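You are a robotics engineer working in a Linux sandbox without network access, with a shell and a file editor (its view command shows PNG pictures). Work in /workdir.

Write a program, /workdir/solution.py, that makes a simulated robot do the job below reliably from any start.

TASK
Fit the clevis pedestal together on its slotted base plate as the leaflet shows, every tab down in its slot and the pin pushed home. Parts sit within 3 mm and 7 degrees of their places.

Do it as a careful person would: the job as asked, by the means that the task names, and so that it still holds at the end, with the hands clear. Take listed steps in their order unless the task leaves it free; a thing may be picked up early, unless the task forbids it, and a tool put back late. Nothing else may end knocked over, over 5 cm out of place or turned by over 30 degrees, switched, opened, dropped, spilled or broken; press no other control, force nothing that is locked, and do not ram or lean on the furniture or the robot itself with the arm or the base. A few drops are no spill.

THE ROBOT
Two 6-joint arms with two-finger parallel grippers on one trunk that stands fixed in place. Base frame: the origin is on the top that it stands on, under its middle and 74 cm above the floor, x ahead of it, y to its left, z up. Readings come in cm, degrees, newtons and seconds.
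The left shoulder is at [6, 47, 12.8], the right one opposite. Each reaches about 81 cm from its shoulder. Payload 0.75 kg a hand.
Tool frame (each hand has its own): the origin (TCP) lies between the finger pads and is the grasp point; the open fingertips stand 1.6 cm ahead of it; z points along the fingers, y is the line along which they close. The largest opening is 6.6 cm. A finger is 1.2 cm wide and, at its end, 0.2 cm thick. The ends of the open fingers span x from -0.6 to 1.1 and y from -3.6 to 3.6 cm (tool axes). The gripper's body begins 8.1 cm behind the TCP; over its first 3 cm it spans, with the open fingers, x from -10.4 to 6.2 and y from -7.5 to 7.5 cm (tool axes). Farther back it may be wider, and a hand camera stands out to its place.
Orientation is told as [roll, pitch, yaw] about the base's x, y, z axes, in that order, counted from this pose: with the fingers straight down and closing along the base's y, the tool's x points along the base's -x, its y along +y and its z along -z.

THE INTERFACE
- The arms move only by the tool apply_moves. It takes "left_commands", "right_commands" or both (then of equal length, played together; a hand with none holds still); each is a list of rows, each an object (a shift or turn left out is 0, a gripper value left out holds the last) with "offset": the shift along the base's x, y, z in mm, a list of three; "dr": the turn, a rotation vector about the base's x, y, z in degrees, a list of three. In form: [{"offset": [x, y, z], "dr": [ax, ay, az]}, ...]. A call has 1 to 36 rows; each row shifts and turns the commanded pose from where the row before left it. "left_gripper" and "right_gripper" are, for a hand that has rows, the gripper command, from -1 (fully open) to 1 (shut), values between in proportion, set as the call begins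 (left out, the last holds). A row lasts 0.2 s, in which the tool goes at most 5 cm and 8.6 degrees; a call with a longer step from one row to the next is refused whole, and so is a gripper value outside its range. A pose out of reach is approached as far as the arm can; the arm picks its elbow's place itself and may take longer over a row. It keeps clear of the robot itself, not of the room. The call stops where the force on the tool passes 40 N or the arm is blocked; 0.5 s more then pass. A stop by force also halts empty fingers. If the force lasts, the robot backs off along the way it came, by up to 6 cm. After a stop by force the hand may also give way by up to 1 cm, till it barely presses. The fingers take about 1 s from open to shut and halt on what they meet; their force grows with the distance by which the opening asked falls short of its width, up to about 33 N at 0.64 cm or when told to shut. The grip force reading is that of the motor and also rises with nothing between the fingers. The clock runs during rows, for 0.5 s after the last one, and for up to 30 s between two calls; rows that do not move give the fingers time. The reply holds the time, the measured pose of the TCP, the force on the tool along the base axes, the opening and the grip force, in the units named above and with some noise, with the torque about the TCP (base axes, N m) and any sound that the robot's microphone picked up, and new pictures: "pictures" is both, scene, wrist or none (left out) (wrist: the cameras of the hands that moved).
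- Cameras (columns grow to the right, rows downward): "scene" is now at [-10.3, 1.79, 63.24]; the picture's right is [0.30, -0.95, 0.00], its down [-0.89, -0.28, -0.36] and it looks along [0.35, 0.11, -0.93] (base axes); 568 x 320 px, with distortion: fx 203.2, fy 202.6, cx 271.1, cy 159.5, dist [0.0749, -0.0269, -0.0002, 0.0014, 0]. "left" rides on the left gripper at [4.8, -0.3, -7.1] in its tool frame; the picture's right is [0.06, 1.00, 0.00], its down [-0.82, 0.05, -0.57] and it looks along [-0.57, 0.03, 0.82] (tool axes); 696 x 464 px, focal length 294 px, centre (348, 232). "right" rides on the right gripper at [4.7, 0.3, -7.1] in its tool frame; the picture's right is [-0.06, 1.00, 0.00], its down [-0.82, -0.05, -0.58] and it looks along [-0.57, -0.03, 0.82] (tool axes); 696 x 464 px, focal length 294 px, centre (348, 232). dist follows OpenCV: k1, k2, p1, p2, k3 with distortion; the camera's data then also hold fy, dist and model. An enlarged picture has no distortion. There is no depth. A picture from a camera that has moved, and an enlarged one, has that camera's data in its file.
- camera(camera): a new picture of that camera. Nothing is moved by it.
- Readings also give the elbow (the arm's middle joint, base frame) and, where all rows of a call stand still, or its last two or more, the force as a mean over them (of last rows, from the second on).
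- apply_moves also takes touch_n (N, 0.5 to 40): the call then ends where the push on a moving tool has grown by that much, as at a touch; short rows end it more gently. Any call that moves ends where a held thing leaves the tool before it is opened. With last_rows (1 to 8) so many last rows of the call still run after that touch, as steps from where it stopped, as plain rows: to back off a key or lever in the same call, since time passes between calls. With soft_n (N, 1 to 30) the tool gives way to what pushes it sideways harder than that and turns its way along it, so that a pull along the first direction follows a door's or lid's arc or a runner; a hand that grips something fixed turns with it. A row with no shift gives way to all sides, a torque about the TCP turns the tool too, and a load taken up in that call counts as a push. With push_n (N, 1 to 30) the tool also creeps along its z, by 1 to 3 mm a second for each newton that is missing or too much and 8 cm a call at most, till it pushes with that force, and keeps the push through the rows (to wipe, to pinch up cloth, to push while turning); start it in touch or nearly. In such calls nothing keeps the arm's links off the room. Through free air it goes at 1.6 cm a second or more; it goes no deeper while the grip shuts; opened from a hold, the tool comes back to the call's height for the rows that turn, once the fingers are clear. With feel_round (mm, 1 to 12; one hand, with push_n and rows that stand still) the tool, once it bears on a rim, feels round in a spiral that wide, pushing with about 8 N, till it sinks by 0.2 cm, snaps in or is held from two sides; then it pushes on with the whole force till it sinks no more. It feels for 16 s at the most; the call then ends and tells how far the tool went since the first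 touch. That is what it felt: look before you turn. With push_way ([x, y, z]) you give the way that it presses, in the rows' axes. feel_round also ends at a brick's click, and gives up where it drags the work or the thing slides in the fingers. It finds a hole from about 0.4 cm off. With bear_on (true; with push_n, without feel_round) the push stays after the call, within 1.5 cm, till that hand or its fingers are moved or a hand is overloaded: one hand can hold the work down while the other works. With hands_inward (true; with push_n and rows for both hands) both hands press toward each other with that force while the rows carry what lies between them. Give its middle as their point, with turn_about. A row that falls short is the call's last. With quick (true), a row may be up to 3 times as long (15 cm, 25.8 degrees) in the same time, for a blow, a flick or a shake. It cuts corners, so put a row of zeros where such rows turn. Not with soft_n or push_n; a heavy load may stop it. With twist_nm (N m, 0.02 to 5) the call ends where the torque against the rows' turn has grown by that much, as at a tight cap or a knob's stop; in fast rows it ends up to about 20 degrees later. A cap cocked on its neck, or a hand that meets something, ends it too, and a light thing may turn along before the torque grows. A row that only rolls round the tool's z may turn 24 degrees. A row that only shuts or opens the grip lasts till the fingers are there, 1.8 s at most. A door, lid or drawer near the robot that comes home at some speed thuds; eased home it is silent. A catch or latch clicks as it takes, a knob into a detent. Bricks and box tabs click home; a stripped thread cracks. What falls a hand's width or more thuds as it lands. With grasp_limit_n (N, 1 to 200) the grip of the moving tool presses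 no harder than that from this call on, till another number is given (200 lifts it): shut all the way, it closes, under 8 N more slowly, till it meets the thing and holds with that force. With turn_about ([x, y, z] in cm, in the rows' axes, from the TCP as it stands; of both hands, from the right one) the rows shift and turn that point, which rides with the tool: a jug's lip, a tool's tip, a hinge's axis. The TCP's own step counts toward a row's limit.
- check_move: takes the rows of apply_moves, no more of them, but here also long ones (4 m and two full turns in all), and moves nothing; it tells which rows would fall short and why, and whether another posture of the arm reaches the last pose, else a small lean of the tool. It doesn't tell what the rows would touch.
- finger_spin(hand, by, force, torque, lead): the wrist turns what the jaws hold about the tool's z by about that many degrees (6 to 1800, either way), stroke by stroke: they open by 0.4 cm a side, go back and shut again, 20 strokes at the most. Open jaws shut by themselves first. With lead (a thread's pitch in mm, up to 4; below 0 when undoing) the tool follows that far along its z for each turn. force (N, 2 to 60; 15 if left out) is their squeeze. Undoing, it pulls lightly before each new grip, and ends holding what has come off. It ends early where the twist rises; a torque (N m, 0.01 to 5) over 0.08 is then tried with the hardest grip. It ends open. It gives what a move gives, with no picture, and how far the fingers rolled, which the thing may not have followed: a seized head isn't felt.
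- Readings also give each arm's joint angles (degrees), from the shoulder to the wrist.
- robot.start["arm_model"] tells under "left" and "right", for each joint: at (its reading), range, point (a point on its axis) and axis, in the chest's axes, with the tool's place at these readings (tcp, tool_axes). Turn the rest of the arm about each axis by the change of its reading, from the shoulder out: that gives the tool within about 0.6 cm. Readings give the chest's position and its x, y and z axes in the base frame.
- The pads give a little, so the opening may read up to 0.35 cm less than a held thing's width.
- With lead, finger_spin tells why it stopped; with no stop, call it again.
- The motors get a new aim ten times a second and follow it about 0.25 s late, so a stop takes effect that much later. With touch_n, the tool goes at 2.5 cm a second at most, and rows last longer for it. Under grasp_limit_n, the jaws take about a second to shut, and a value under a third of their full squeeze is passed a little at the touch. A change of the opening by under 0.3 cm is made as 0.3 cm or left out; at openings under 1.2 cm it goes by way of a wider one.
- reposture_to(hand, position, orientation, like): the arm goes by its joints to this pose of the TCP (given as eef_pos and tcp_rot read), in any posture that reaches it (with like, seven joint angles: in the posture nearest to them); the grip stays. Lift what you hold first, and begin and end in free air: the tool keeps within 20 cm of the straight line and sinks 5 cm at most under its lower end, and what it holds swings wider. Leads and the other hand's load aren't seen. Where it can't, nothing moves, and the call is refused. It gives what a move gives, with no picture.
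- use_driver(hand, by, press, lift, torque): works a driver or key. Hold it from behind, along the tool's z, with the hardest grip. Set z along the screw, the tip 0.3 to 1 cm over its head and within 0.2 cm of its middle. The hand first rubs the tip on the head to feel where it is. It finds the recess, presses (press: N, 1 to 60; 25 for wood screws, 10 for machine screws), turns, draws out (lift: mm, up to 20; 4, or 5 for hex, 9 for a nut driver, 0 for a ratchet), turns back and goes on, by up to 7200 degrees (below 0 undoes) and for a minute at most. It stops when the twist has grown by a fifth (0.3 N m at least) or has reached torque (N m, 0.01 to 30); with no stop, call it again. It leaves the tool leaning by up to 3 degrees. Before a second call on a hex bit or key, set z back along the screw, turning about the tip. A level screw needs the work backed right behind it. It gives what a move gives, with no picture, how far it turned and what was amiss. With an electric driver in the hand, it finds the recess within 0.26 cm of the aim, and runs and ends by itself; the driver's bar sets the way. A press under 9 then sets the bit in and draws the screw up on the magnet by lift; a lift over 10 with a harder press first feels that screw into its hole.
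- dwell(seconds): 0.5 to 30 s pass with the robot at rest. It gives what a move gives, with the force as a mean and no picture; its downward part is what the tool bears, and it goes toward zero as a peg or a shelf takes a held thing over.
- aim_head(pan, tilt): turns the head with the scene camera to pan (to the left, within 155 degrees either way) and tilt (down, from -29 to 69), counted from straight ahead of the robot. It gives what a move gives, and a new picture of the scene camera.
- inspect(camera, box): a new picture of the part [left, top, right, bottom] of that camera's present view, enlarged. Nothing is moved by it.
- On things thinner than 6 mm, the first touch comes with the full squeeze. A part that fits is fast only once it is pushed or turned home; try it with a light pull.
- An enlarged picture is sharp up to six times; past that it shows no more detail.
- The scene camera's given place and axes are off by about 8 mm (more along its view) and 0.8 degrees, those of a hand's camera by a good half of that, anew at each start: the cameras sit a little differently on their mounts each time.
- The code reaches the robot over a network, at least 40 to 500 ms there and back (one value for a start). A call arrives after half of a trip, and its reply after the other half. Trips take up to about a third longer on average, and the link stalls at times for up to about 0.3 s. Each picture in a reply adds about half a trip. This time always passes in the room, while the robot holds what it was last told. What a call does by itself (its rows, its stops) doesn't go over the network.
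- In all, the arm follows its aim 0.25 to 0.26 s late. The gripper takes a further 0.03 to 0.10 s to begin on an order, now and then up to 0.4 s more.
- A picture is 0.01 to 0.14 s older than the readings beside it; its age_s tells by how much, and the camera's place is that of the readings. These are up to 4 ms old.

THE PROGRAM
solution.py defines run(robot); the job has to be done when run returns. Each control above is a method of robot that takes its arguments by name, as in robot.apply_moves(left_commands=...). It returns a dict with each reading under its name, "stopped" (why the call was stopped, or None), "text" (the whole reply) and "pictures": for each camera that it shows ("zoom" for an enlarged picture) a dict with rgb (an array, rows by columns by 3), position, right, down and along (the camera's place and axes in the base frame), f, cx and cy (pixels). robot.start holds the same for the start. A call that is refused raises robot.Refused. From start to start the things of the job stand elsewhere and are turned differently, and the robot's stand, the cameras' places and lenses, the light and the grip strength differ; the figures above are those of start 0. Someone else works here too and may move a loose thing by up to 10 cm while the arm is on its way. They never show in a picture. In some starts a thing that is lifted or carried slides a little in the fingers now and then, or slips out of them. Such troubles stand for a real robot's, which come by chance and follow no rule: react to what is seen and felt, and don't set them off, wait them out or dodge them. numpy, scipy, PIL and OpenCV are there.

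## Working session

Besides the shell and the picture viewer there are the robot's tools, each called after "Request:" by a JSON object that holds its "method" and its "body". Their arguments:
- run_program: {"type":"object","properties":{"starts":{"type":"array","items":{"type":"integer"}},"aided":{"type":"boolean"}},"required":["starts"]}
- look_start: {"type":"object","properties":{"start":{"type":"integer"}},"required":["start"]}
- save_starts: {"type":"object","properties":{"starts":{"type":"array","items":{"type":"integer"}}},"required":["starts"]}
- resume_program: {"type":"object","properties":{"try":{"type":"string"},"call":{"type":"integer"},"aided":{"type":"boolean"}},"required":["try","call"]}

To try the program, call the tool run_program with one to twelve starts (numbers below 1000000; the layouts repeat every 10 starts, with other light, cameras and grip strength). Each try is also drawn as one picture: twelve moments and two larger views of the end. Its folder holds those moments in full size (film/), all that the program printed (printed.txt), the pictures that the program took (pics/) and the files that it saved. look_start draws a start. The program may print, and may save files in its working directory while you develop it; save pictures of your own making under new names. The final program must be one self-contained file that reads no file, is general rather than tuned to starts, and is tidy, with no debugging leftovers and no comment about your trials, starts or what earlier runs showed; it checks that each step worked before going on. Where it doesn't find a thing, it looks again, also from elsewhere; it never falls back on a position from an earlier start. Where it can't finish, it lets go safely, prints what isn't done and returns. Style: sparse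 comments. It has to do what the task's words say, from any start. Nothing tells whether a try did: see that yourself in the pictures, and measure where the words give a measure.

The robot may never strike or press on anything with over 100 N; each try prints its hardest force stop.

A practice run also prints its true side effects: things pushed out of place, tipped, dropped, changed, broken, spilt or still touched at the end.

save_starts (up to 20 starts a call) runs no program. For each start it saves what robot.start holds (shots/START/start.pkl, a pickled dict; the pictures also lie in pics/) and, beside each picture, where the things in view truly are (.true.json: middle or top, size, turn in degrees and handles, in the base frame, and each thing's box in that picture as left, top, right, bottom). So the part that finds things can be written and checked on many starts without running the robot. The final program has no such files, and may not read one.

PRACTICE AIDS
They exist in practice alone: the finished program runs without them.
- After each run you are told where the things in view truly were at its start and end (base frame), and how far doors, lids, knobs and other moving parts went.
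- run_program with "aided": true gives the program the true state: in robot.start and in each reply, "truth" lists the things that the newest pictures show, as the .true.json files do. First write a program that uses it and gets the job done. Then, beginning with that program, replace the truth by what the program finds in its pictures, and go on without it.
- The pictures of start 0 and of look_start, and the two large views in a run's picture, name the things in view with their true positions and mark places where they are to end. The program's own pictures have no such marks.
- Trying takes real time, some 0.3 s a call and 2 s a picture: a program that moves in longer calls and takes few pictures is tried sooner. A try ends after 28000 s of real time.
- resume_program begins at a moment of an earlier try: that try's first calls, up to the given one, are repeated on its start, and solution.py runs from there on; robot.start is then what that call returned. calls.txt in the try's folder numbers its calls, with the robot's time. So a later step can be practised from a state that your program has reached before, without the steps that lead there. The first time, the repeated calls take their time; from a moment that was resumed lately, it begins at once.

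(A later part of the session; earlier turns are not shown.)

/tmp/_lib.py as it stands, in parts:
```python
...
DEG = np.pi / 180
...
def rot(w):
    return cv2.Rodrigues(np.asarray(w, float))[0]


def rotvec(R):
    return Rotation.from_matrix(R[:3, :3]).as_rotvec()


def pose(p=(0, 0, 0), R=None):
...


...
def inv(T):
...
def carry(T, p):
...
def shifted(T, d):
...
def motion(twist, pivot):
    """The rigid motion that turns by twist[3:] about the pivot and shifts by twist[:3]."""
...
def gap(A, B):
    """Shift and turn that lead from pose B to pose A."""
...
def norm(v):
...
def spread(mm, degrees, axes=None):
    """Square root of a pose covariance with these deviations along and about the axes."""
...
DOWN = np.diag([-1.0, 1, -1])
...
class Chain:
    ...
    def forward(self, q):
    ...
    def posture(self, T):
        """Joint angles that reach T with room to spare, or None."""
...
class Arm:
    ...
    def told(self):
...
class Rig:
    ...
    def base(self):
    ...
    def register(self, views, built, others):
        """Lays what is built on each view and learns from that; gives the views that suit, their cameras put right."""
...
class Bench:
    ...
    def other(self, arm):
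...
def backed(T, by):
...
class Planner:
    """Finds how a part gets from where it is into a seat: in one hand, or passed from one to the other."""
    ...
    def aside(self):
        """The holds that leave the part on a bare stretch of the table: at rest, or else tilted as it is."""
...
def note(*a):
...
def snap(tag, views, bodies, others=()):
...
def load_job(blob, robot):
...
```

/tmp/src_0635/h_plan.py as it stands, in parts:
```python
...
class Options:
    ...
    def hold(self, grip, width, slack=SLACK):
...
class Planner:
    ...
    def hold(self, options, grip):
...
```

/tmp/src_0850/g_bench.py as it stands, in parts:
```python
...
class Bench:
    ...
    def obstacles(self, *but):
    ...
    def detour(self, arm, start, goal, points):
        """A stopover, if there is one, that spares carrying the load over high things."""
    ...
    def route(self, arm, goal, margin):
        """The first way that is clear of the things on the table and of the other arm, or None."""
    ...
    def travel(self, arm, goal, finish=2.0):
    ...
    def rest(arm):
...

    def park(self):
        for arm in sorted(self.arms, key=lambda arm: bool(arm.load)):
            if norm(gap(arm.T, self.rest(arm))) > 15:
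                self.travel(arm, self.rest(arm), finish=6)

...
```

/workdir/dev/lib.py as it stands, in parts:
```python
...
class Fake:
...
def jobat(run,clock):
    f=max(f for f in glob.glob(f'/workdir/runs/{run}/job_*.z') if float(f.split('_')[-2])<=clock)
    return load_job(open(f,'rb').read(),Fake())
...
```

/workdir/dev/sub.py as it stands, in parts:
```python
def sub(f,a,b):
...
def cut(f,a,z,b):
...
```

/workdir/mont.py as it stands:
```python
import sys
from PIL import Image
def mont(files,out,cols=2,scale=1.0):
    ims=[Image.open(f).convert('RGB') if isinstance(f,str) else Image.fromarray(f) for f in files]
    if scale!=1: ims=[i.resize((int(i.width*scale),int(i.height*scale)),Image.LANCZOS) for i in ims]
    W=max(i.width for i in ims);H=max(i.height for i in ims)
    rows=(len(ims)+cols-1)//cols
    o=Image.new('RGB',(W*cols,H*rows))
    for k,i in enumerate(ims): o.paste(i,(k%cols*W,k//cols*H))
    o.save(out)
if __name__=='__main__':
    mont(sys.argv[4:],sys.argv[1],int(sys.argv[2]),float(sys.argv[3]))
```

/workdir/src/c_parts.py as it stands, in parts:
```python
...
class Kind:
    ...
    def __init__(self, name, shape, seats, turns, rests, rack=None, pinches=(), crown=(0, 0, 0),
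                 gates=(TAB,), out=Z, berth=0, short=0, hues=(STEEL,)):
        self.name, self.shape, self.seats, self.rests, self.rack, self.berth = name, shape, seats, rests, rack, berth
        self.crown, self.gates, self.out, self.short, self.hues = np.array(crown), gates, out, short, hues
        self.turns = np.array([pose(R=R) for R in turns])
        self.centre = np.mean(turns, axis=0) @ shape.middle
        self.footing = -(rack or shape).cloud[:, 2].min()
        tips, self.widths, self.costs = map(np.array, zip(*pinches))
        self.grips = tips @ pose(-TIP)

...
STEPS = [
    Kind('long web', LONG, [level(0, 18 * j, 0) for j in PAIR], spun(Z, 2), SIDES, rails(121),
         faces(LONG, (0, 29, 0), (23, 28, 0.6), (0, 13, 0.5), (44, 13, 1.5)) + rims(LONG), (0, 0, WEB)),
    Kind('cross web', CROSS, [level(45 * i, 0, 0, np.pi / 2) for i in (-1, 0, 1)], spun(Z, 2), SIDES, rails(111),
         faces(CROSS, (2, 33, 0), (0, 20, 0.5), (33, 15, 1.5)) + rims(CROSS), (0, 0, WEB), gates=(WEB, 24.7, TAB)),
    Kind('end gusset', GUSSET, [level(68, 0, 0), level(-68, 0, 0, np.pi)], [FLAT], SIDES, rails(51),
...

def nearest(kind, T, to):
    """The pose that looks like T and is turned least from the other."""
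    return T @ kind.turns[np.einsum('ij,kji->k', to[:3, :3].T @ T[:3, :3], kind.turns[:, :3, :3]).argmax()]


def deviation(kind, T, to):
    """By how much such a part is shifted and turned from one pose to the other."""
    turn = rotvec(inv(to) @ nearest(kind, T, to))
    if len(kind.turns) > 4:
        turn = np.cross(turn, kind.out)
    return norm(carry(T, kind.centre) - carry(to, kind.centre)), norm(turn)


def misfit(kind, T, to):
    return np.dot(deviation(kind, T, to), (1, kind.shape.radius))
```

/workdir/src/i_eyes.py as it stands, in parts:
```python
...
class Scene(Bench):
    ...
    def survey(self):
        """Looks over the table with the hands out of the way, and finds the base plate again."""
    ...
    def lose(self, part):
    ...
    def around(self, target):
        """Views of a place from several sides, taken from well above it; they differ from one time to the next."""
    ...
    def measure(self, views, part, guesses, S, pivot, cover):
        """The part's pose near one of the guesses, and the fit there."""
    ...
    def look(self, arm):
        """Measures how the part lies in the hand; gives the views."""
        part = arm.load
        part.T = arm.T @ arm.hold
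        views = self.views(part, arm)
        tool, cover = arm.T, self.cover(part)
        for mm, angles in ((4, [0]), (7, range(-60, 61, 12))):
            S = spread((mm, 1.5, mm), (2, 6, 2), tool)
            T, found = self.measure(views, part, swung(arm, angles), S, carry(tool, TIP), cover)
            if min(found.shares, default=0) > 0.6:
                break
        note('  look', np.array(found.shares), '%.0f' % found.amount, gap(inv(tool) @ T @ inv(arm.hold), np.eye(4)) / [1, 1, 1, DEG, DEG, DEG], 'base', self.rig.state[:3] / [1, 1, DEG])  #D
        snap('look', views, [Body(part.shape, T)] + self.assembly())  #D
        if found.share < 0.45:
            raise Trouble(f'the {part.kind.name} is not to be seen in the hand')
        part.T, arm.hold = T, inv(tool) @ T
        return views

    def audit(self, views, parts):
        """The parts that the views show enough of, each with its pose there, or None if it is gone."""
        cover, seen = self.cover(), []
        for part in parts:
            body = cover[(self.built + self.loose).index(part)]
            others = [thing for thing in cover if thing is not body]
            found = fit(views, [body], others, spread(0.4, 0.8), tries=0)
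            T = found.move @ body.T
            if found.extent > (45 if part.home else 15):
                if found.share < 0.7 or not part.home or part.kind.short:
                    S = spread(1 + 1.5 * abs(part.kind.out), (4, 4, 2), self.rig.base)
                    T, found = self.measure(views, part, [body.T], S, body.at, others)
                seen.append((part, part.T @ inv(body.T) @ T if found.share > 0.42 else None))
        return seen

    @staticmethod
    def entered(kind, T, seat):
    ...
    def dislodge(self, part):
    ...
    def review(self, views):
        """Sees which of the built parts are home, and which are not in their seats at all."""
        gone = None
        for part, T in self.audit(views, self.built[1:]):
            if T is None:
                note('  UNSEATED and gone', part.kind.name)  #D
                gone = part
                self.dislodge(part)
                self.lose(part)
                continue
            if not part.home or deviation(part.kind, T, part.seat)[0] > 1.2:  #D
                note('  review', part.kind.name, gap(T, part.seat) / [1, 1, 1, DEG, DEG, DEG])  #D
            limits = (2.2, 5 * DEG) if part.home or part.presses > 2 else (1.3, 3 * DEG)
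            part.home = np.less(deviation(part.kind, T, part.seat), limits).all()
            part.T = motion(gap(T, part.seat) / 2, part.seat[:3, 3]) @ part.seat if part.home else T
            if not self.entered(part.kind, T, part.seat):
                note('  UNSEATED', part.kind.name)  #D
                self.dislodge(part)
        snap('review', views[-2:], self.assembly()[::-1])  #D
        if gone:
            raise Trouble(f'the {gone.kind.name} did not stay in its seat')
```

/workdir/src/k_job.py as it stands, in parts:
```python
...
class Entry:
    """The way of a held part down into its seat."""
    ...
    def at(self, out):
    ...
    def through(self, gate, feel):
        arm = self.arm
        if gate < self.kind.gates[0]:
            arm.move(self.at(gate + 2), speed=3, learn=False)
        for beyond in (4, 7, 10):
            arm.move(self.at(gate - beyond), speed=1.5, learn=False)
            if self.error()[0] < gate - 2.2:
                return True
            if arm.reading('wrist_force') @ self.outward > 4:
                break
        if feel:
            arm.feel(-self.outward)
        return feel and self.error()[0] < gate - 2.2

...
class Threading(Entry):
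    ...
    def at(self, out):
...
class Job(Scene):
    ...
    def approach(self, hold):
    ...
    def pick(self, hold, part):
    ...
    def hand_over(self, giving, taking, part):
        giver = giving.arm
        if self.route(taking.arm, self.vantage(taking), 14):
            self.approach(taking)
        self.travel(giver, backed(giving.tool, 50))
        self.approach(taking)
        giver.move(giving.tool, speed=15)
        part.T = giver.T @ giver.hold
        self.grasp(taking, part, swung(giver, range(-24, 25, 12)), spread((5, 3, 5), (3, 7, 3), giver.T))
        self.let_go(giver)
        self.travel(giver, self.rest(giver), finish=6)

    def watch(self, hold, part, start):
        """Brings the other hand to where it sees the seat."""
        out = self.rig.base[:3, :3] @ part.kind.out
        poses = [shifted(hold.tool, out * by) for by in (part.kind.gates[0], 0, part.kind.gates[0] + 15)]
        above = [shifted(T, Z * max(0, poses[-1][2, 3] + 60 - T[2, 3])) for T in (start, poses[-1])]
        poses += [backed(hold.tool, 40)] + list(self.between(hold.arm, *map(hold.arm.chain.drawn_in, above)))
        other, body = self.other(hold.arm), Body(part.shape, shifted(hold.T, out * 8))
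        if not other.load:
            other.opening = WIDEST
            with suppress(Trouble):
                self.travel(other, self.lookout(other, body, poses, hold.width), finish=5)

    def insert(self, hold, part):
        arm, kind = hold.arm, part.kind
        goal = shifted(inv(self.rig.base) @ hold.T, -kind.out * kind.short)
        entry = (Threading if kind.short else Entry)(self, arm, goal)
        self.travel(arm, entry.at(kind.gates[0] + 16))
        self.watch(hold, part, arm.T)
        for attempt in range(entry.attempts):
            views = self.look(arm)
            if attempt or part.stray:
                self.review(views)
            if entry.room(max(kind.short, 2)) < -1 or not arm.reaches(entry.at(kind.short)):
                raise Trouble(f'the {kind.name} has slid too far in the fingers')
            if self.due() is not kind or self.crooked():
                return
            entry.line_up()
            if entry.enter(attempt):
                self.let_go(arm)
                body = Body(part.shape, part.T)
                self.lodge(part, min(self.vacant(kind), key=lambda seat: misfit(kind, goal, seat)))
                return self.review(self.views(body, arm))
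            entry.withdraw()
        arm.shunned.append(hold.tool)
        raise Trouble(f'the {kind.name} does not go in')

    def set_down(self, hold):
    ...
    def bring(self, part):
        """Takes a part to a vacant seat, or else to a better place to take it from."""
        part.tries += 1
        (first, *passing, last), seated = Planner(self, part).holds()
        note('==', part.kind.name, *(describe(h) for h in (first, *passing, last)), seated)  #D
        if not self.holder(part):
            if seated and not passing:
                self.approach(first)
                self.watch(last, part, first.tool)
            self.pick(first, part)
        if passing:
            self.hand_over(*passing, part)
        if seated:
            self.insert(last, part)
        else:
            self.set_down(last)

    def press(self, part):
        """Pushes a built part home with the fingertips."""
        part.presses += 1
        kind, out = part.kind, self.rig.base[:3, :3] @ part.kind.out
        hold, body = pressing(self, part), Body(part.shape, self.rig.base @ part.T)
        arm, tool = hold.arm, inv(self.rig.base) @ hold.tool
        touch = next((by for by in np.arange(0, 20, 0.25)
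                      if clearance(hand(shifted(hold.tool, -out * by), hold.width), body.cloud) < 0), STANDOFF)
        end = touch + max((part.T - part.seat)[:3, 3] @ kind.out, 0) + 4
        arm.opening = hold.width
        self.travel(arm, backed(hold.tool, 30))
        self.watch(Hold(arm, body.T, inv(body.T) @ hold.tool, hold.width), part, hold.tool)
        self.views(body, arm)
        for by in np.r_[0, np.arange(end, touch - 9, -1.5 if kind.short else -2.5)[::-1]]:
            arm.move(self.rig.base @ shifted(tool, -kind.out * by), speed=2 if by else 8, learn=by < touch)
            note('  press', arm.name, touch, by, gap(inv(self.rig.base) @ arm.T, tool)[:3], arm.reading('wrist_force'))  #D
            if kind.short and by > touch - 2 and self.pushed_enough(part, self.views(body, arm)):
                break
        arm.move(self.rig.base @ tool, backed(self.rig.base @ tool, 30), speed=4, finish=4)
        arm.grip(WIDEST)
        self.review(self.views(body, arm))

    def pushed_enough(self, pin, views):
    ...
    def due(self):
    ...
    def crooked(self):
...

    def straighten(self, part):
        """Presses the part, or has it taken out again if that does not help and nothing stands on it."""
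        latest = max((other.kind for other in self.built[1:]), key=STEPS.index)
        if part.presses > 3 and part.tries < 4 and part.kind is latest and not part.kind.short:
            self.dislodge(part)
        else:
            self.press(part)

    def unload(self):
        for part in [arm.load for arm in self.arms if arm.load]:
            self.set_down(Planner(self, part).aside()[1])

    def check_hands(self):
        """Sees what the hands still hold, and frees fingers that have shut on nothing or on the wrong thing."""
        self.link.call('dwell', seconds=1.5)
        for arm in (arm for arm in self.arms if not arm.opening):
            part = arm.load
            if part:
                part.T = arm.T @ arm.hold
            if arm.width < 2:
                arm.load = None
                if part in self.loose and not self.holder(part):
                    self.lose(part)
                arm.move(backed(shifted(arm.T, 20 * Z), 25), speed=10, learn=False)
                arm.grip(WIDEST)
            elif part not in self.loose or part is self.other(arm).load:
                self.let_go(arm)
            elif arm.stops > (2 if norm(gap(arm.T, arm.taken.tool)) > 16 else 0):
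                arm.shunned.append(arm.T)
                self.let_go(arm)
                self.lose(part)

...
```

```bash
cd /workdir && for s in 52 56 58; do echo "--- $s"; grep -B6 -A3 -m1 "TROUBLE no clear" runs/031_start$s/log.txt | cut -c1-220; done; for s in 50 51 52 53 54 56 58 59; do echo "--- $s"; grep -E "==|UNSEATED|GONE" runs/031_start$s/log.txt | awk '{printf "%s:%s%s ", $1,$3,$4}'; echo; grep -c press runs/031_start$s/log.txt; done; python dev/t_pin.py 031
```

```text
--- 52
759     at [-0.99 -0.03  3.51 -0.06  0.19 -0.23] [-0.2  8.1  5. ]
759     at [-0.99 -0.03  3.51 -0.06  0.19 -0.23] [-0.2  8.1  5. ]
761    register left 0.79 393 [-0.57  0.11  0.29 -0.7  -0.09  0.1 ]
761    register right 0.76 532 [ 1.44 -0.53  0.39 -0.02 -0.15 -0.26]
761   look [0.78 0.77] 195 [-0.42 -0.05 -1.05 -0.28 -0.13 -0.05] base [146.44 -48.41  87.38]
761   review cross web [-0.07 -0.37 -0.94  0.08  7.59  0.09]
761 TROUBLE no clear way for the right hand 
770 TROUBLE no clear way for the right hand 
777     way right [ 135. -300.  158.] [ 300. -300.  190.]
783     way left [  97. -125.  108.] [269. -87. 108.] [322. 191. 108.] [322. 191.  65.]
--- 56
626     at [-0.26  0.01  3.97 -0.2   0.27 -0.01] [-0.8  0.6  7.7]
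626     at [-0.26  0.01  3.97 -0.2   0.27 -0.01] [-0.8  0.6  7.7]
628    register left 0.78 271 [-0.26  0.12 -0.3   0.08  0.36  0.05]
628    register right 0.86 575 [ 0.22 -0.16 -0.14  0.16 -0.52 -0.45]
628   look [0.73 0.66] 159 [-0.08 -0.1  -0.1   0.3   0.06 -0.09] base [169.49 -20.33  96.12]
628   review cross web [-0.03 -0.12 -1.12 -0.04  8.58 -0.73]
628 TROUBLE no clear way for the right hand 
635 TROUBLE no clear way for the right hand 
641     way right [ 300. -300.  190.]
645     way left [225. -93.  80.] [322.  39.  80.] [258. 411.  80.] [258. 411.  65.]
--- 58
767   grasp left 20.8 29.9 [ 0.07 -0.45  0.31  0.32 -0.1  -0.12]
769     way left [248. 238. 109.] [ 125. -103.  109.] [ 125. -103.   49.]
777    register left 0.77 430 [ 0.31 -0.38  2.28 -0.42 -0.2   0.24]
777    register right 0.74 530 [-1.44  0.01  0.09  0.12  1.01 -0.46]
777   look [0.8  0.68] 219 [ 1.07 -0.31  1.41  0.31  0.22 -0.13] base [173.   -23.95  90.08]
777   review cross web [-0.13 -0.17 -1.05  0.1   8.68  0.02]
777 TROUBLE no clear way for the right hand 
786     way right [ 300. -300.  190.]
792     way left [ 124. -101.  112.] [247. 237. 112.] [247. 237.  64.]
800    register scene 0.75 220 [ 0.07  0.06  0.12 -0.56  0.25 -0.06]
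--- 50
68:longweb 144:longweb 206:crossweb 271:crossweb 344:crossweb 426:endgusset 509:endgusset 578:threadedboss 645:threadedboss 720:threadedboss 806:threadedboss 897:threadedboss 980:topplate 1031:clevislug 1080:clevislug 1145:clevispin 
11
--- 51
61:longweb 124:longweb 166:crossweb 260:crossweb 324:crossweb 424:endgusset 482:endgusset 608:threadedboss 682:threadedboss 729:threadedboss 778:threadedboss 905:topplate 961:clevislug 1014:clevislug 1074:clevispin 
11
--- 52
65:longweb 133:longweb 204:crossweb 288:crossweb 347:crossweb 425:endgusset 500:endgusset 619:threadedboss 667:threadedboss 712:threadedboss 822:threadedboss 863:threadedboss 934:topplate 998:clevislug 1064:clevislug 1176:clevispin 
23
--- 53
59:longweb 123:longweb 186:crossweb 237:crossweb 286:crossweb 353:endgusset 430:endgusset 483:threadedboss 551:threadedboss 594:threadedboss 654:threadedboss 747:threadedboss 822:topplate 866:clevislug 918:clevislug 994:clevispin 
9
--- 54
55:longweb 118:longweb 160:crossweb 211:crossweb 256:crossweb 317:endgusset 372:endgusset 442:threadedboss 498:threadedboss 535:threadedboss 583:threadedboss 623:topplate 663:clevislug 724:clevislug 782:clevispin 
16
--- 56
52:longweb 110:longweb 147:crossweb 194:crossweb 235:crossweb 285:endgusset 350:endgusset 456:threadedboss 494:threadedboss 542:threadedboss 585:threadedboss 674:threadedboss 720:topplate 759:clevislug 795:clevislug 840:clevispin 
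20
--- 58
63:longweb 133:longweb 180:crossweb 234:crossweb 289:crossweb 361:endgusset 418:endgusset 554:threadedboss 598:threadedboss 637:threadedboss 717:threadedboss 916:threadedboss 952:threadedboss 998:threadedboss 1054:topplate 1100:clevislug 1154:clevislug 1237:clevispin 
48
--- 59
55:longweb 114:longweb 150:crossweb 202:crossweb 252:crossweb 305:endgusset 363:endgusset 418:threadedboss 472:threadedboss 512:threadedboss 565:threadedboss 616:topplate 654:clevislug 700:clevislug 743:clevispin 
13
031_start50 l -33(-0.5,2.3):3.0/3 -23(0.9,-0.3):1.3/14 -24(0.5,-0.1):1.0/13 -25(0.2,-0.1):0.8/8 -22(0.3,0.1):1.7/18 -24(-0.1,-0.3):0.8/9 -24(0.1,-0.5):0.9/11
031_start51 l -52(0.9,1.4):0.9/-0
031_start52 r 
031_start53 l 
031_start54 l 
031_start56 l -28(0.2,1.9):1.0/-2
031_start57 l 
031_start58 l -25(-0.2,-0.7):0.3/8
031_start59 l -24(0.4,-0.4):0.7/10
```

```bash
cd /workdir && python mont.py /tmp/m.png 1 1 runs/031_start56/d0628_review.jpg runs/031_start58/d0777_review.jpg; awk '$1>=585 && $1<=630' runs/031_start56/log.txt | cut -c1-200
```

```text
585    register left 0.75 469 [ 0.23 -0.1  -0.54 -0.61  0.66  0.18]
585    register right 0.83 564 [-0.45 -0.17 -0.27 -0.4  -0.08 -0.27]
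585   review threaded boss [-0.46  0.34 -0.06 -0.13  0.09 -0.02]
585 == threaded boss | l tip[-1.  0.  5.] at[255. 410.  26.] z[ 0.25 -0.07 -0.97] face-15 | l tip[-1.  0.  5.] at[226. -93.  27.] z[ 0.2  -0.16 -0.97] face-39 True
585     way left [ 130. -101.   99.] [231. 381.  99.] [231. 381.  84.]
593     way left [231. 381.  84.]
594   spot 0.85 194 [  3.63   0.89  -0.9    0.41   0.08 165.37] [ 0.  0. -0.]
597   spot 0.85 196 [-0.23 -0.18 -0.06 -0.09  0.07  3.17] [ 0.11 -0.06 -0.31]
603   grasp left 20.9 33.2 [-0.07 -0.2  -0.34 -0.03 -0.11  0.41]
605     way left [259. 411.  84.] [323.  39.  84.] [226. -93.  84.] [226. -93.  48.]
615    register left 0.78 266 [-0.02  0.39  0.45  0.37  0.55  0.13]
615    register right 0.84 551 [ 0.38 -0.34 -0.21  0.02 -0.63 -0.72]
615   look [0.74 0.66] 155 [ 0.38 -0.37 -1.21 -1.07  0.04  0.24] base [169.64 -20.35  96.14]
618     at [ 0.07 -0.07 12.7  -0.14 -0.29  0.14] [ 0.9 -5.1  0.3]
619     at [ 0.05 -0.05 12.81 -0.08 -0.21  0.11] [ 0.5 -3.6  0.7]
620     at [ 1.47  0.1   6.24 -0.03 -0.13 -0.08] [ 0.8 -6.4 -1.1]
621     at [ 0.75  0.08  9.04 -0.02 -0.14  0.01] [-0.8  4.4 -0.6]
622     at [-0.42 -0.51  9.34 -0.03 -0.14  0.  ] [-1.9  5.7 -1.1]
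623     at [-1.08 -0.13  8.49  0.08  0.15 -0.06] [ 0.9 -4.7 -1.2]
624     at [-0.87 -0.05  7.89  0.08  0.15 -0.06] [ 0.6 -5.9 -0.4]
626     at [-0.26  0.01  3.97 -0.2   0.27 -0.01] [-0.8  0.6  7.7]
626     at [-0.26  0.01  3.97 -0.2   0.27 -0.01] [-0.8  0.6  7.7]
628    register left 0.78 271 [-0.26  0.12 -0.3   0.08  0.36  0.05]
628    register right 0.86 575 [ 0.22 -0.16 -0.14  0.16 -0.52 -0.45]
628   look [0.73 0.66] 159 [-0.08 -0.1  -0.1   0.3   0.06 -0.09] base [169.49 -20.33  96.12]
628   review cross web [-0.03 -0.12 -1.12 -0.04  8.58 -0.73]
628 TROUBLE no clear way for the right hand 
```

View /tmp/m.png

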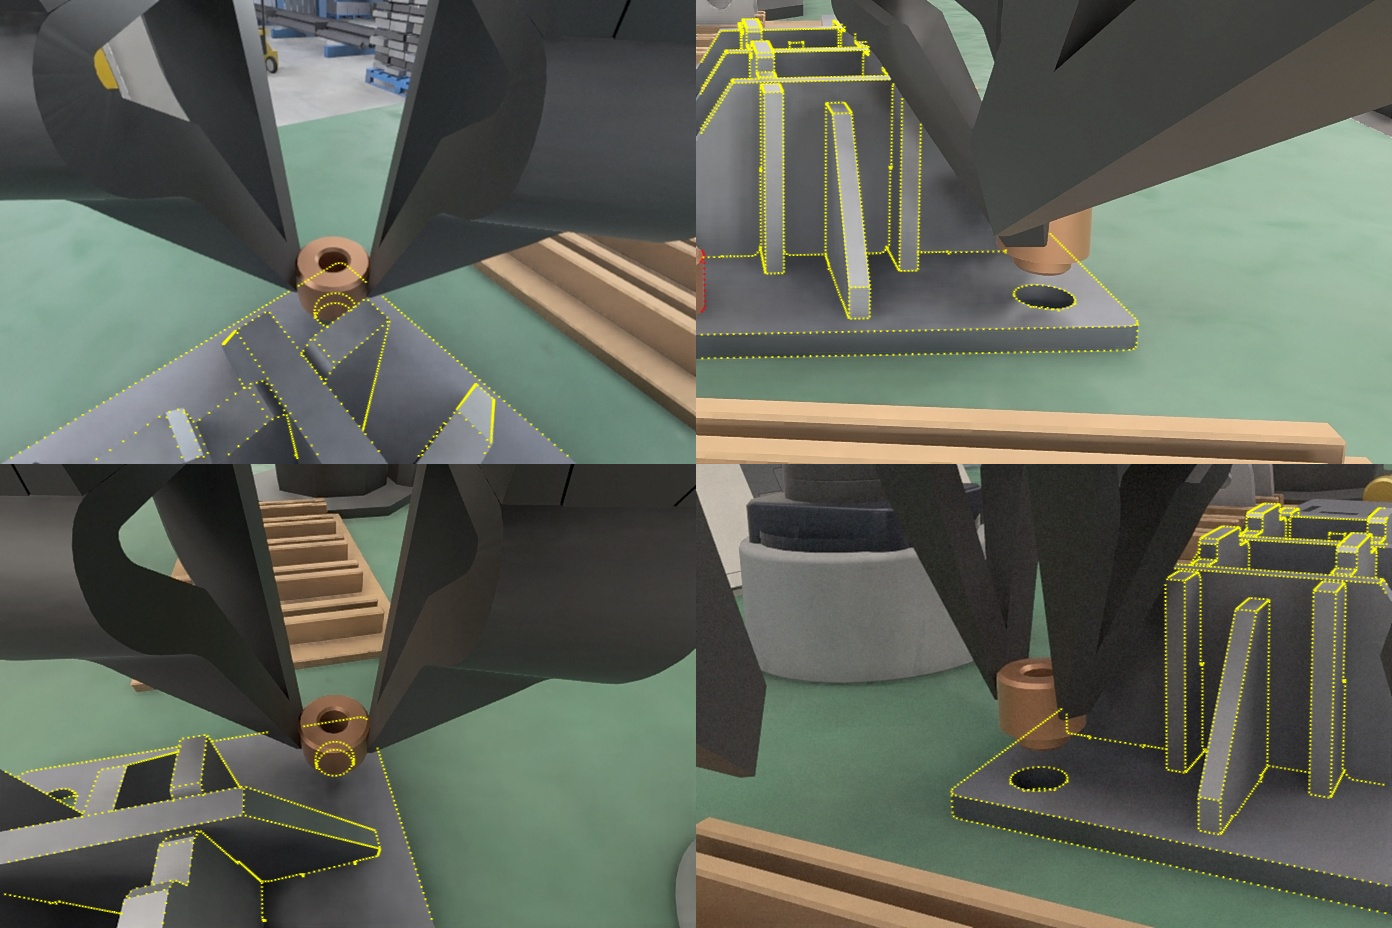

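```bash
cd /workdir && awk '$1>=1237' runs/031_start58/log.txt | grep -v register | cut -c1-130 | awk '/ at /{ if (a==$0) next; a=$0 } {print}' | sed -n 8,400p | awk '/lug/{printf " L%s%s%s", $3,$4,$5; next} /^[0-9]+ +pin/{printf " P%s%s%s%s", $3,$4,$5,$6; next} {printf "\n%s", $0}' | sed 's/  */ /g; s/\(\.[0-9][0-9]\)[0-9]*/\1/g' | cut -c1-170
```

```text
1286 grasp left 23.0 29.7 [ 0.32 -0.08 0.06 -0.04 -0.01 -0.09]
1288 way left [146. 313. 149.] [ 168. -119. 149.] [ 168. -119. 98.]
1298 look [0.84 0.77] 244 [ 0.34 0.02 0.36 -1.74 -0.17 -0.14] base [173.98 -24.21 90.06]
1302 at [-65.64 0.85 -10.59 -0.11 -0.97 -0.13] [ 0.4 -6.6 -2. ]
1304 at [-63.26 0.33 -1.49 0.31 -0.02 0.21] [ 0.2 -7.9 -2.7]
1306 at [-60.89 0.09 -0.6 0.23 0.19 0.05] [ 0.2 -7.7 -0.8]
1307 at [-58.81 0.12 -0.53 0.19 -0.1 0.05] [-0.5 -6.9 -1.3]
1307 look [0.81 0.83] 247 [-0.01 0.25 -0.87 2.93 -0.11 -0.74] base [174.08 -24.09 90. ] L[0.04-0.39] L[0.01-0.13]
1307 at [-58.56 0.88 -0.5 3.21 -0.13 0.01] [-0.5 -6.9 -1.3]
1312 at [-56.81 0.49 -0.19 0.04 -0.02 0.28] [-0.2 -8.2 -2. ]
1312 look [0.81 0.83] 246 [-0. 0.95 -0.4 1.72 -0.05 -0.36] base [174.03 -23.92 89.99] L[0.07-0.36] L[0.01-0.12]
1312 at [-56.84 0.21 0.12 1.81 -0.07 0.18] [-0.2 -8.2 -2. ]
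1316 at [-55.11 -1.12 -0.88 0.08 -0.33 -0.02] [-0.3 -7.3 -1.8]
1316 look [0.83 0.84] 253 [-0. 0.28 0.09 2.58 -0.05 -0.79] base [173.92 -23.99 89.99] L[0.02-0.38] L[0.01-0.24]
1316 at [-55.06 -1.2 -1.15 2.79 -0.24 0.09] [-0.3 -7.3 -1.8]
1320 at [-53.16 -0.45 -1.19 0.19 -0.15 0.08] [-0.6 -6.9 -1.5]
1320 look [0.86 0.86] 257 [-0.1 0.24 0.07 -0.19 0.02 0.05] base [173.83 -23.95 90.06] L[0.03-0.42] L[0.16.39]
1320 at [-53.39 -0.61 -1.1 -0.01 -0.16 0. ] [-0.6 -6.9 -1.5]
1324 at [-52.09 -0.55 -1.39 -0.1 -0.04 -0.06] [ 0.5 -7.8 -1.4]
1324 look [0.82 0.86] 245 [ 0.01 -0.05 -0.6 0.33 -0.11 0. ] base [173.78 -24.01 90.01] L[0.01-0.33] L[0.47.7]
1324 at [-51.82 -0.26 -1.12 0.24 -0.02 -0.14] [ 0.5 -7.8 -1.4]
1326 at [-51.64 -0.19 -0.14 0.07 0.2 0.01] [ 0.2 -5.8 -1.4]
1326 look [0.82 0.84] 239 [ 0.33 0.05 0.28 0.43 0.11 -0.01] base [173.75 -23.96 90.01] L[0.06-0.41] L[0.51.1]
1326 at [-51.45 -0.34 -0.52 0.5 0.05 -0.01] [ 0.2 -5.8 -1.4]
1329 at [-50.82 -0.45 0.55 -0.1 0.04 0.12] [ 0.1 -5.8 -1.3]
1329 look [0.78 0.83] 231 [-0.3 -0.38 0.12 -2.41 -0.07 0.54] base [173.75 -24.05 90.05] L[0.-0.42] L[-0.01-0.05]
1329 at [-51.02 -0.58 0.56 -2.56 0.16 0.12] [ 0.1 -5.8 -1.3]
1334 at [-48.23 -0.61 -0.9 -0.2 -0.1 -0.11] [-0.1 -7.4 -1.7]
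1334 look [0.83 0.88] 241 [ 0. 0.14 -0.22 2.13 0.09 -0.6 ] base [173.75 -24.02 90.05] L[0.01-0.43] L[0.02-0.27]
1334 at [-48.12 -0.46 -0.75 2. -0.17 -0. ] [-0.1 -7.4 -1.7]
1338 at [-43.83 0.04 -0.72 -0. -0.06 -0.13] [ 0.4 -6.9 -0.8]
1338 look [0.81 0.86] 230 [ 0.02 0.27 0.32 -0.02 0. 0. ] base [174.01 -24.08 90.03] L[-0.02-0.41] L[-0.02-0.07]
1338 at [-43.85 -0.17 -0.72 -0.03 -0.05 -0.11] [ 0.4 -6.9 -0.8]
1341 at [-38.88 -0.05 -0.64 -0.14 -0.03 -0.07] [-0.5 -6.8 -0.6]
1341 look [0.84 0.88] 223 [-0.15 -0.32 0.08 -1.23 -0.06 0.39] base [174.01 -24.02 90.04] L[0.02-0.45] L[0.03-0.01]
1341 at [-39.08 -0.13 -0.69 -1.45 -0.02 -0.16] [-0.5 -6.8 -0.6]
1345 at [-33.98 0.18 -0.75 -0.17 -0.12 -0.43] [-2. -6.7 -0.5]
1345 look [0.82 0.85] 217 [ 0.2 0.41 0.12 0.89 -0.06 -0.23] base [174.25 -23.9 90.03] L[-0.02-0.42] L[-0.01-0.05]
1345 at [-33.92 0.03 -0.8 0.75 -0.1 -0.45] [-2. -6.7 -0.5]
1348 at [-31.69 -0.94 -0.58 0.02 -0.19 0.01] [ 0. -6.3 -0.4]
1348 look [0.81 0.8 ] 211 [ 0.02 -0.54 -0.14 -0.9 -0. 0.17] base [174.3 -23.89 90.01] L[-0.01-0.39] L[-0.06-0.21]
1348 at [-31.62 -0.64 -0.68 -0.9 -0.15 0.1 ] [ 0. -6.3 -0.4]
1351 at [-30.2 -0.12 -0.86 -0.08 -0.06 -0.37] [-1.1 -3.8 -1.3]
1351 look [0.79 0.82] 209 [ 0.23 -0.19 -0.18 -0.53 0.14 0.07] base [174.34 -23.72 89.98] L[-0.01-0.44] L[0.02-0.08]
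1351 at [-29.92 -0.07 -0.86 -0.62 -0.18 -0.2 ] [-1.1 -3.8 -1.3]
1354 at [-28.63 -0.02 -0.89 -0.03 -0.27 -0.33] [-1.8 -6.5 -0.7]
1354 look [0.8 0.84] 212 [-0.37 0.35 -0.07 0.86 -0.28 -0.12] base [174.4 -23.62 89.99] L[-0.02-0.43] L[-0.04-0.26]
1354 at [-29.12 -0.17 -0.75 0.85 -0.1 -0.56] [-1.8 -6.5 -0.7]
1358 at [-24.67 -0.24 -0.67 -0. -0.29 -0.08] [ 1.3 -2.8 -1.9]
1358 look [0.8 0.82] 197 [ 0.13 -0.17 -0.24 -0.34 0.03 0.17] base [174.49 -23.66 90. ] L[0.27.61] L[-0.05-0.27]
1358 at [-24.4 -0.01 -0.53 -0.38 -0.37 -0.13] [ 1.3 -2.8 -1.9]
1361 at [-22.96 0.17 -0.69 -0.22 0.02 -0.33] [-0.7 -6.3 0.2]
1361 look [0.84 0.77] 193 [ 0.27 0.26 0.16 0.65 0.08 -0.18] base [174.59 -23.65 89.98] L[-0.02-0.27] L[-0.02-0.32]
1361 at [-22.73 -0.03 -0.75 0.44 -0.06 -0.26] [-0.7 -6.3 0.2]
1365 at [-18.42 0.2 -0.29 0.07 0.21 -0.25] [-0.4 -6. -0.5]
1365 look [0.85 0.79] 186 [-0.42 -0.13 0.43 -0.22 0.07 0.08] base [174.58 -23.74 90.02] L[0.02-0.02] L[-0.02-0.35]
1365 at [-18.77 -0.04 -0.5 -0.2 0.11 -0.27] [-0.4 -6. -0.5]
1369 at [-13.33 -0.34 -0.68 0.01 0.28 -0.19] [-0.7 -6. -1.3]
1369 look [0.78 0.81] 162 [-0.36 -0.1 -0.27 -0.49 0.16 0.05] base [174.69 -23.57 90. ] L[0.0.17] L[-0.04-0.34]
1369 at [-13.63 -0.08 -0.46 -0.48 0.16 -0.01] [-0.7 -6. -1.3]
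1372 at [-9.4 0.12 -0.68 0.12 0.27 0.17] [-0.6 -6.6 0.2]
1372 look [0.83 0.81] 139 [ 0.29 0.59 -0.11 0.34 -0.04 -0.02] base [174.87 -23.34 89.98] L[0.01.12] L[-0.04-0.34]
1372 at [-9.19 -0.23 -0.45 0.45 0.21 0.13] [-0.6 -6.6 0.2]
1378 review clevis pin [-9.54 -0.32 -0.73 -0.27 -0.23 0.27]
1378 way right [175. -98. 128.]
1384 retreat right
1389 way left [148. -48. 191.] [233. 12. 191.] [233. 12. 135.]
1408 press right 11.25 0.0 [-0.9 0.69 -0.87] [-1. -2.6 -0.1]
1409 press right 11.25 2.29 [ 2.09 1.03 -0.85] [-0.8 -2.9 -0.3]
1410 press right 11.25 3.79 [ 2.8 0.94 -0.75] [-1.3 -4. 0. ]
1412 press right 11.25 5.29 [ 4.93 -0.53 0.06] [-1.4 -3.8 -0.7]
1413 press right 11.25 6.79 [ 6.74 -1.1 0.28] [-0.8 -3.5 0. ]
1414 press right 11.25 8.29 [ 8.68 -0.13 0.03] [-1.1 -2.8 -0.5]
1415 press right 11.25 9.79 [ 9.57 -0.14 -0.5 ] [-1.3 -2.4 -1.5] P[-9.78-0.19-0.85] L[0.06.02] L[-0.0.2]
1418 press right 11.25 11.29 [10.72 -0.76 -0.12] [-0.8 -2.3 -0.5] P[-8.17-0.16-0.82] L[0.07-0.01] L[-0.0.15]
1421 press right 11.25 12.79 [12.85 -0.45 -0.17] [-1.5 -4.4 -0.7] P[-6.22-0.12-0.93] L[0.08.04] L[0.01.15]
1424 press right 11.25 14.29 [13.53 -0.01 -0.18] [-0.1 -4.2 -0.2] P[-5.23-0.08-0.95] L[0.06.01] L[-0.02.2]
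1427 press right 11.25 15.79 [15.64 -0.32 -0.02] [-0.6 -4. -0.4] P[-3.09-0.19-0.91] L[0.06.01] L[-0.01.16]
1430 press right 11.25 17.29 [17.5 -0.59 -0.1 ] [ 0. -3.7 0. ] P[-1.46-0.19-0.89] L[0.06.02] L[-0.01.17]
1432 press right 11.25 18.79 [18.6 0.46 -0.54] [-1.2 -3.5 -1.3] P[-0.59-0.2-0.9]
1439 review clevis pin [-0.27 -0.24 -0.89 -0.79 -0.12 0.08]
1443 way left [300. 300. 190.]
1449 way right [ 300. -300. 190.]
```

```bash
cd /workdir && python - <<'E'
exec(open('/workdir/dev/sub.py').read())
cut('c_parts.py','def nearest(kind, T, to):','def misfit(','''def nearest(kind, T, to):
    """The pose that looks like T and is turned least from the other."""
    T = T @ kind.turns[np.einsum('ij,kji->k', to[:3, :3].T @ T[:3, :3], kind.turns[:, :3, :3]).argmax()]
    return T @ pose(R=rot(kind.out * (rotvec(inv(T) @ to) @ kind.out))) if kind.round else T


def deviation(kind, T, to):
    """By how much such a part is shifted and turned from one pose to the other."""
    return norm(carry(T, kind.centre) - carry(to, kind.centre)), norm(rotvec(inv(to) @ nearest(kind, T, to)))


''')
sub('c_parts.py',"        self.turns = np.array([pose(R=R) for R in turns])\n","        self.turns, self.round = np.array([pose(R=R) for R in turns]), len(turns) > 4\n")
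sub('i_eyes.py',"        part.T, arm.hold = T, inv(tool) @ T\n","        part.T = nearest(part.kind, T, part.T)\n        arm.hold = inv(tool) @ part.T\n")
cut('i_eyes.py','''            if found.extent > (45 if part.home else 15):''','''        return seen
''','''            if found.extent < (45 if part.home else 15):
                continue
            doubted = not part.home or part.kind.short
            if doubted or found.share < 0.7:
                S = spread(1 + 1.5 * abs(part.kind.out), (4, 4, 2), self.rig.base)
                starts = [body.T] if part.seat is None else [body.T, self.rig.base @ part.seat]
                moved, better = self.measure(views, part, starts, S, body.at, others)
                if not doubted and (misfit(part.kind, moved, T) > 3 or found.share < 0.5): note('    audit', part.kind.name, '%.2f %.0f -> %.2f %.0f' % (found.share, found.amount, better.share, better.amount), gap(moved, T) / [1, 1, 1, DEG, DEG, DEG])  #D
                if doubted or better.share > max(found.share + 0.15, 0.55):
                    T, found = moved, better
            seen.append((part, part.T @ inv(body.T) @ T if found.share > 0.42 else None))
''')
cut('i_eyes.py','''        """Sees which of the built parts are home, and which are not in their seats at all."""''','''        snap('review',''','''        """Sees which of the built parts are home; one that was home has to be seen amiss twice to count as out."""
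        gone = None
        for part, T in self.audit(views, self.built[1:]):
            if T is None or not part.home or deviation(part.kind, T, part.seat)[0] > 1.2:  #D
                note('  review', part.kind.name, part.home, T is not None and gap(T, part.seat) / [1, 1, 1, DEG, DEG, DEG])  #D
            limits = (2.2, 5 * DEG) if part.home or part.presses > 2 else (1.3, 3 * DEG)
            if T is not None and np.less(deviation(part.kind, T, part.seat), limits).all():
                part.T, part.home = motion(gap(T, part.seat) / 2, part.seat[:3, 3]) @ part.seat, True
            elif part.home:
                note('  DOUBT', part.kind.name)  #D
                part.home = False
            elif T is None:
                note('  UNSEATED and gone', part.kind.name)  #D
                self.dislodge(gone := part)
                self.lose(part)
            else:
                part.T = T
                if not self.entered(part.kind, T, part.seat):
                    note('  UNSEATED', part.kind.name)  #D
                    self.dislodge(part)
''')
sub('k_job.py',"@ self.outward > 4:","@ self.outward > 10:")
sub('k_job.py','''        part.presses += 1
        kind, out = part.kind''','''        kind, out = part.kind''')
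sub('k_job.py','''            if kind.short and by > touch - 2 and self.pushed_enough(part, self.views(body, arm)):
                break
''','''            blocked = by - (tool - inv(self.rig.base) @ arm.T)[:3, 3] @ kind.out > 4.5
            if blocked or kind.short and by > touch - 2 and self.pushed_enough(part, self.views(body, arm)):
                break
''')
cut('k_job.py','''    def straighten(self, part):''','''    def check_hands(''','''    def straighten(self, part):
        """Looks round the part and presses it, or has it taken out again if that is in vain and nothing is on it."""
        part.presses += 1
        if not part.kind.short or part.presses > 2:
            views = [self.survey().view] + self.around(carry(self.rig.base, part.middle))
            self.review(self.rig.register(views, self.built, self.loose + [self.trunk]))
        if part.home or part in self.loose:
            return
        latest = max((other.kind for other in self.built[1:]), key=STEPS.index)
        if part.presses > 3 and part.tries < 4 and part.kind is latest and not part.kind.short:
            self.dislodge(part)
        else:
            self.press(part)

    def unload(self):
        for arm in [arm for arm in self.arms if arm.load]:
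            try:
                self.set_down(Planner(self, arm.load).aside()[1])
            except Trouble:
                arm.stops += 2
                raise

''')
E
cat > dev/slips.py <<'E'
import glob,re
for f in sorted(glob.glob('/workdir/runs/*/log.txt')):
    part=None
    for l in open(f):
        if ' == ' in l: part=l.split('==')[1].split('|')[0].strip()
        if 'STOP' in l and 'left the tool' in l: print(f.split('/')[-2], l.split()[0], part)
E
python dev/slips.py; cat dev/t_case.py | head -40
```

```text
023_start26 827 clevis lug
028_start32 103 long web
028_start33 99 long web
028_start36 162 long web
028_start38 467 end gusset
029_start36 289 cross web
030_start40 180 cross web
030_start40 474 end gusset
031_start50 746 threaded boss
031_start55 818 clevis pin
031_start58 663 threaded boss
exec(open('/workdir/dev/lib.py').read())
cases = {}
for f in sorted(glob.glob('/workdir/dev/cases*.pkl')): cases.update(pickle.load(open(f, 'rb')))
name = sys.argv[1]; job = load_job(cases[name + '.pkl'], Fake()); part = job.loose[-1]
d = pickle.load(open('/workdir/runs/028_start' + name + '.pkl', 'rb'))
views = [unpack(v) for v in d['views']]
print(part.T, inv(job.rig.base) @ part.T)
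ims = [cv2.resize(draw(v, [part], job.cover(part), s=1), (696, 464))[::-1, ::-1] for v in views[1:5]]
cv2.imwrite('/tmp/a.png', np.vstack([np.hstack(ims[:2]), np.hstack(ims[-2:])])[..., ::-1])
pl = Planner(job, part)
for arm in job.arms:
    print(arm.name, [(round(c, 1), describe(h)) for c, h in pl.shortlist(pl.starts[arm], 5)], pl.starts[arm].away)
```

```bash
cd /workdir && python - <<'E'
exec(open('/workdir/dev/sub.py').read())
sub('k_job.py','''            if seated and not passing:
                self.approach(first)
                self.watch(last, part, first.tool)
            self.pick(first, part)
''','''            self.park(self.other(first.arm))
            self.pick(first, part)
''')
sub('k_job.py',"        self.travel(giver, self.rest(giver), finish=6)\n","        self.park(giver)\n")
cut('k_job.py','    def watch(self, hold, part, start):','        other, body = ','''    def watch(self, hold, part):
        """Brings the other hand to where it sees the seat."""
        out = self.rig.base[:3, :3] @ part.kind.out
        poses = [shifted(hold.tool, out * by) for by in (part.kind.gates[0], 0, part.kind.gates[0] + 15)]
        poses += [backed(hold.tool, 40), shifted(poses[-1], 60 * Z), hold.arm.T]
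''')
sub('k_job.py',"self.watch(hold, part, arm.T)","self.watch(hold, part)")
sub('k_job.py',"hold.width), part, hold.tool)","hold.width), part)")
sub('g_bench.py','''    def park(self):
        for arm in sorted(self.arms, key=lambda arm: bool(arm.load)):''','''    def park(self, *arms):
        for arm in arms or sorted(self.arms, key=lambda arm: bool(arm.load)):''')
E
cat >> dev/lib.py <<'E'
def put_arm(job, arm, T, width=None):
    q = arm.chain.posture(T) - arm.offsets; told = arm.chain.forward(q); r = job.link.readings = dict(job.link.readings)
    r[arm.name + '_eef_pos'] = told[:3, 3] / 10
    r[arm.name + '_tcp_rot'] = Rotation.from_matrix(told[:3, :3] @ DOWN).as_euler('xyz', degrees=True)
    r[arm.name + '_joint angles'] = np.insert(q / DEG, 2, 0)
    if width is not None: r[arm.name + '_width'] = width / 10
E
cat > dev/t_way.py <<'E'
exec(open('/workdir/dev/lib.py').read())
for run in sys.argv[2:]:
  for f in sorted(glob.glob(f'/workdir/runs/{run}/job_*.z'))[1:]:
    job=load_job(open(f,'rb').read(),Fake())
    kind=job.due()
    if not kind or job.crooked() or any(a.load for a in job.arms) or not any(w in kind.name for w in sys.argv[1].split(',')): continue
    part=min([p for p in job.loose if p.kind is kind],key=job.remoteness,default=None)
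    if not part: continue
    holds, seated = Planner(job, part).holds()
    if len(holds) > 2 or not seated: continue
    a, b = holds; arm = a.arm; other = job.other(arm)
    put_arm(job, other, job.rest(other)); put_arm(job, arm, shifted(a.tool, 22 * Z), a.width)
    arm.load, arm.hold, arm.opening = part, inv(a.grip), 0
    goal = shifted(inv(job.rig.base) @ b.T, -kind.out * kind.short)
    t0 = time.time(); G = Entry(job, arm, goal).at(kind.gates[0] + 16); way = job.route(arm, G, 14)
    print(run, kind.name, arm.T[:3, 3].round(), *(T[:3, 3].round() for T in way), 't %.1f' % (time.time() - t0), [v[0][:3,3].round() for v in job.detour(arm, arm.T, G, job.obstacles(part))])
E
(python dev/t_way.py pin,boss,gusset 031_start55 031_start51 031_start56 > /tmp/a.txt & python dev/t_way.py pin 031_start5{0,2,3,4,7,8,9} > /tmp/b.txt; wait); cat /tmp/a.txt /tmp/b.txt
```

```text
031_start55 end gusset [ 49. 175.  62.] [ 49. 175. 116.] [161.  99. 116.] [161.  99.  56.] t 0.5 []
031_start55 end gusset [ 45. 220.  60.] [ 45. 220. 114.] [150. 220. 114.] [141. -74. 114.] [141. -74.  54.] t 0.9 []
031_start55 threaded boss [271.  88.  48.] [271.  88.  72.] [152. 132.  72.] [114.  96.  72.] [114.  96.  48.] t 0.3 [array([152., 132.,  48.])]
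031_start55 threaded boss [227. 236.  48.] [227. 236.  72.] [206.  84.  72.] [206.  84.  48.] t 0.2 []
031_start55 threaded boss [293. 228.  48.] [293. 228.  72.] [241. -41.  72.] [190. -69.  72.] [190. -69.  48.] t 0.4 [array([241., -41.,  48.])]
031_start55 threaded boss [224. 307.  48.] [224. 307. 108.] [ 93. -58. 108.] [ 93. -58.  48.] t 1.4 [array([ 58., 104.,  48.])]
031_start55 clevis pin [144. 309.  55.] [144. 309. 151.] [259.  -6. 151.] [138. -80. 151.] [138. -80.  99.] t 2.5 [array([259.,  -6.,  86.])]
031_start51 end gusset [ 51. 175.  62.] [ 51. 175. 116.] [148.  57. 116.] [148.  57.  56.] t 0.3 []
031_start51 threaded boss [224. 185.  48.] [224. 185.  72.] [193.  41.  72.] [193.  41.  48.] t 0.2 []
031_start51 threaded boss [311. 177.  48.] [311. 177.  96.] [100.  56.  96.] [100.  56.  48.] t 0.3 []
031_start51 threaded boss [259. 261.  48.] [259. 261.  72.] [275. -45.  72.] [ 172. -111.   72.] [ 172. -111.   48.] t 0.4 [array([275., -45.,  48.])]
031_start51 threaded boss [198. 395.  48.] [198. 395. 108.] [ 78. -97. 108.] [ 78. -97.  48.] t 0.8 []
031_start51 clevis pin [147. 310.  55.] [147. 310. 151.] [251. -26. 151.] [ 119. -121.  151.] [ 119. -121.   99.] t 3.6 [array([251., -26.,  85.])]
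031_start56 end gusset [108. 177.  62.] [108. 177. 116.] [160.  64. 116.] [160.  64.  56.] t 0.4 []
031_start56 threaded boss [295. 120.  48.] [295. 120.  60.] [208.  60.  60.] [208.  60.  48.] t 0.1 []
031_start56 threaded boss [304. 185.  48.] [304. 185. 108.] [116.  51. 108.] [116.  51.  48.] t 0.3 []
031_start56 threaded boss [286. 268.  48.] [286. 268. 108.] [ 88.  82. 108.] [ 131. -104.  108.] [ 131. -104.   48.] t 0.6 [array([88., 82., 48.])]
031_start56 threaded boss [255. 410.  48.] [255. 410.  84.] [320.  39.  84.] [226. -93.  84.] [226. -93.  48.] t 0.4 [array([320.,  39.,  48.])]
031_start56 clevis pin [204. 312.  55.] [204. 312. 151.] [267. -23. 151.] [ 175. -115.  151.] [ 175. -115.   98.] t 2.3 [array([267., -23.,  84.])]
031_start50 clevis pin [143. 311.  55.] [143. 311. 151.] [128. -90. 151.] [128. -90.  99.] t 2.3 [array([92., 31., 84.])]
031_start53 clevis pin [146. 317.  55.] [146. 317. 151.] [255.  -7. 151.] [127. -91. 151.] [127. -91.  99.] t 2.9 [array([255.,  -7.,  84.])]
031_start54 clevis pin [144. 310.  55.] [144. 310. 151.] [270. -16. 151.] [ 161. -101.  151.] [ 161. -101.   98.] t 3.3 [array([270., -16.,  84.])]
031_start57 clevis pin [145. 313.  55.] [145. 313. 151.] [256. -11. 151.] [131. -95. 151.] [131. -95.  99.] t 1.9 [array([256., -11.,  84.])]
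031_start58 clevis pin [149. 310.  55.] [149. 310. 151.] [277. -25. 151.] [ 168. -118.  151.] [ 168. -118.   98.] t 3.4 [array([277., -25.,  84.])]
031_start59 clevis pin [201. 313.  55.] [201. 313. 151.] [294. -15. 151.] [ 151. -102.  151.] [ 151. -102.   98.] t 2.1 [array([294., -15.,  82.])]
```

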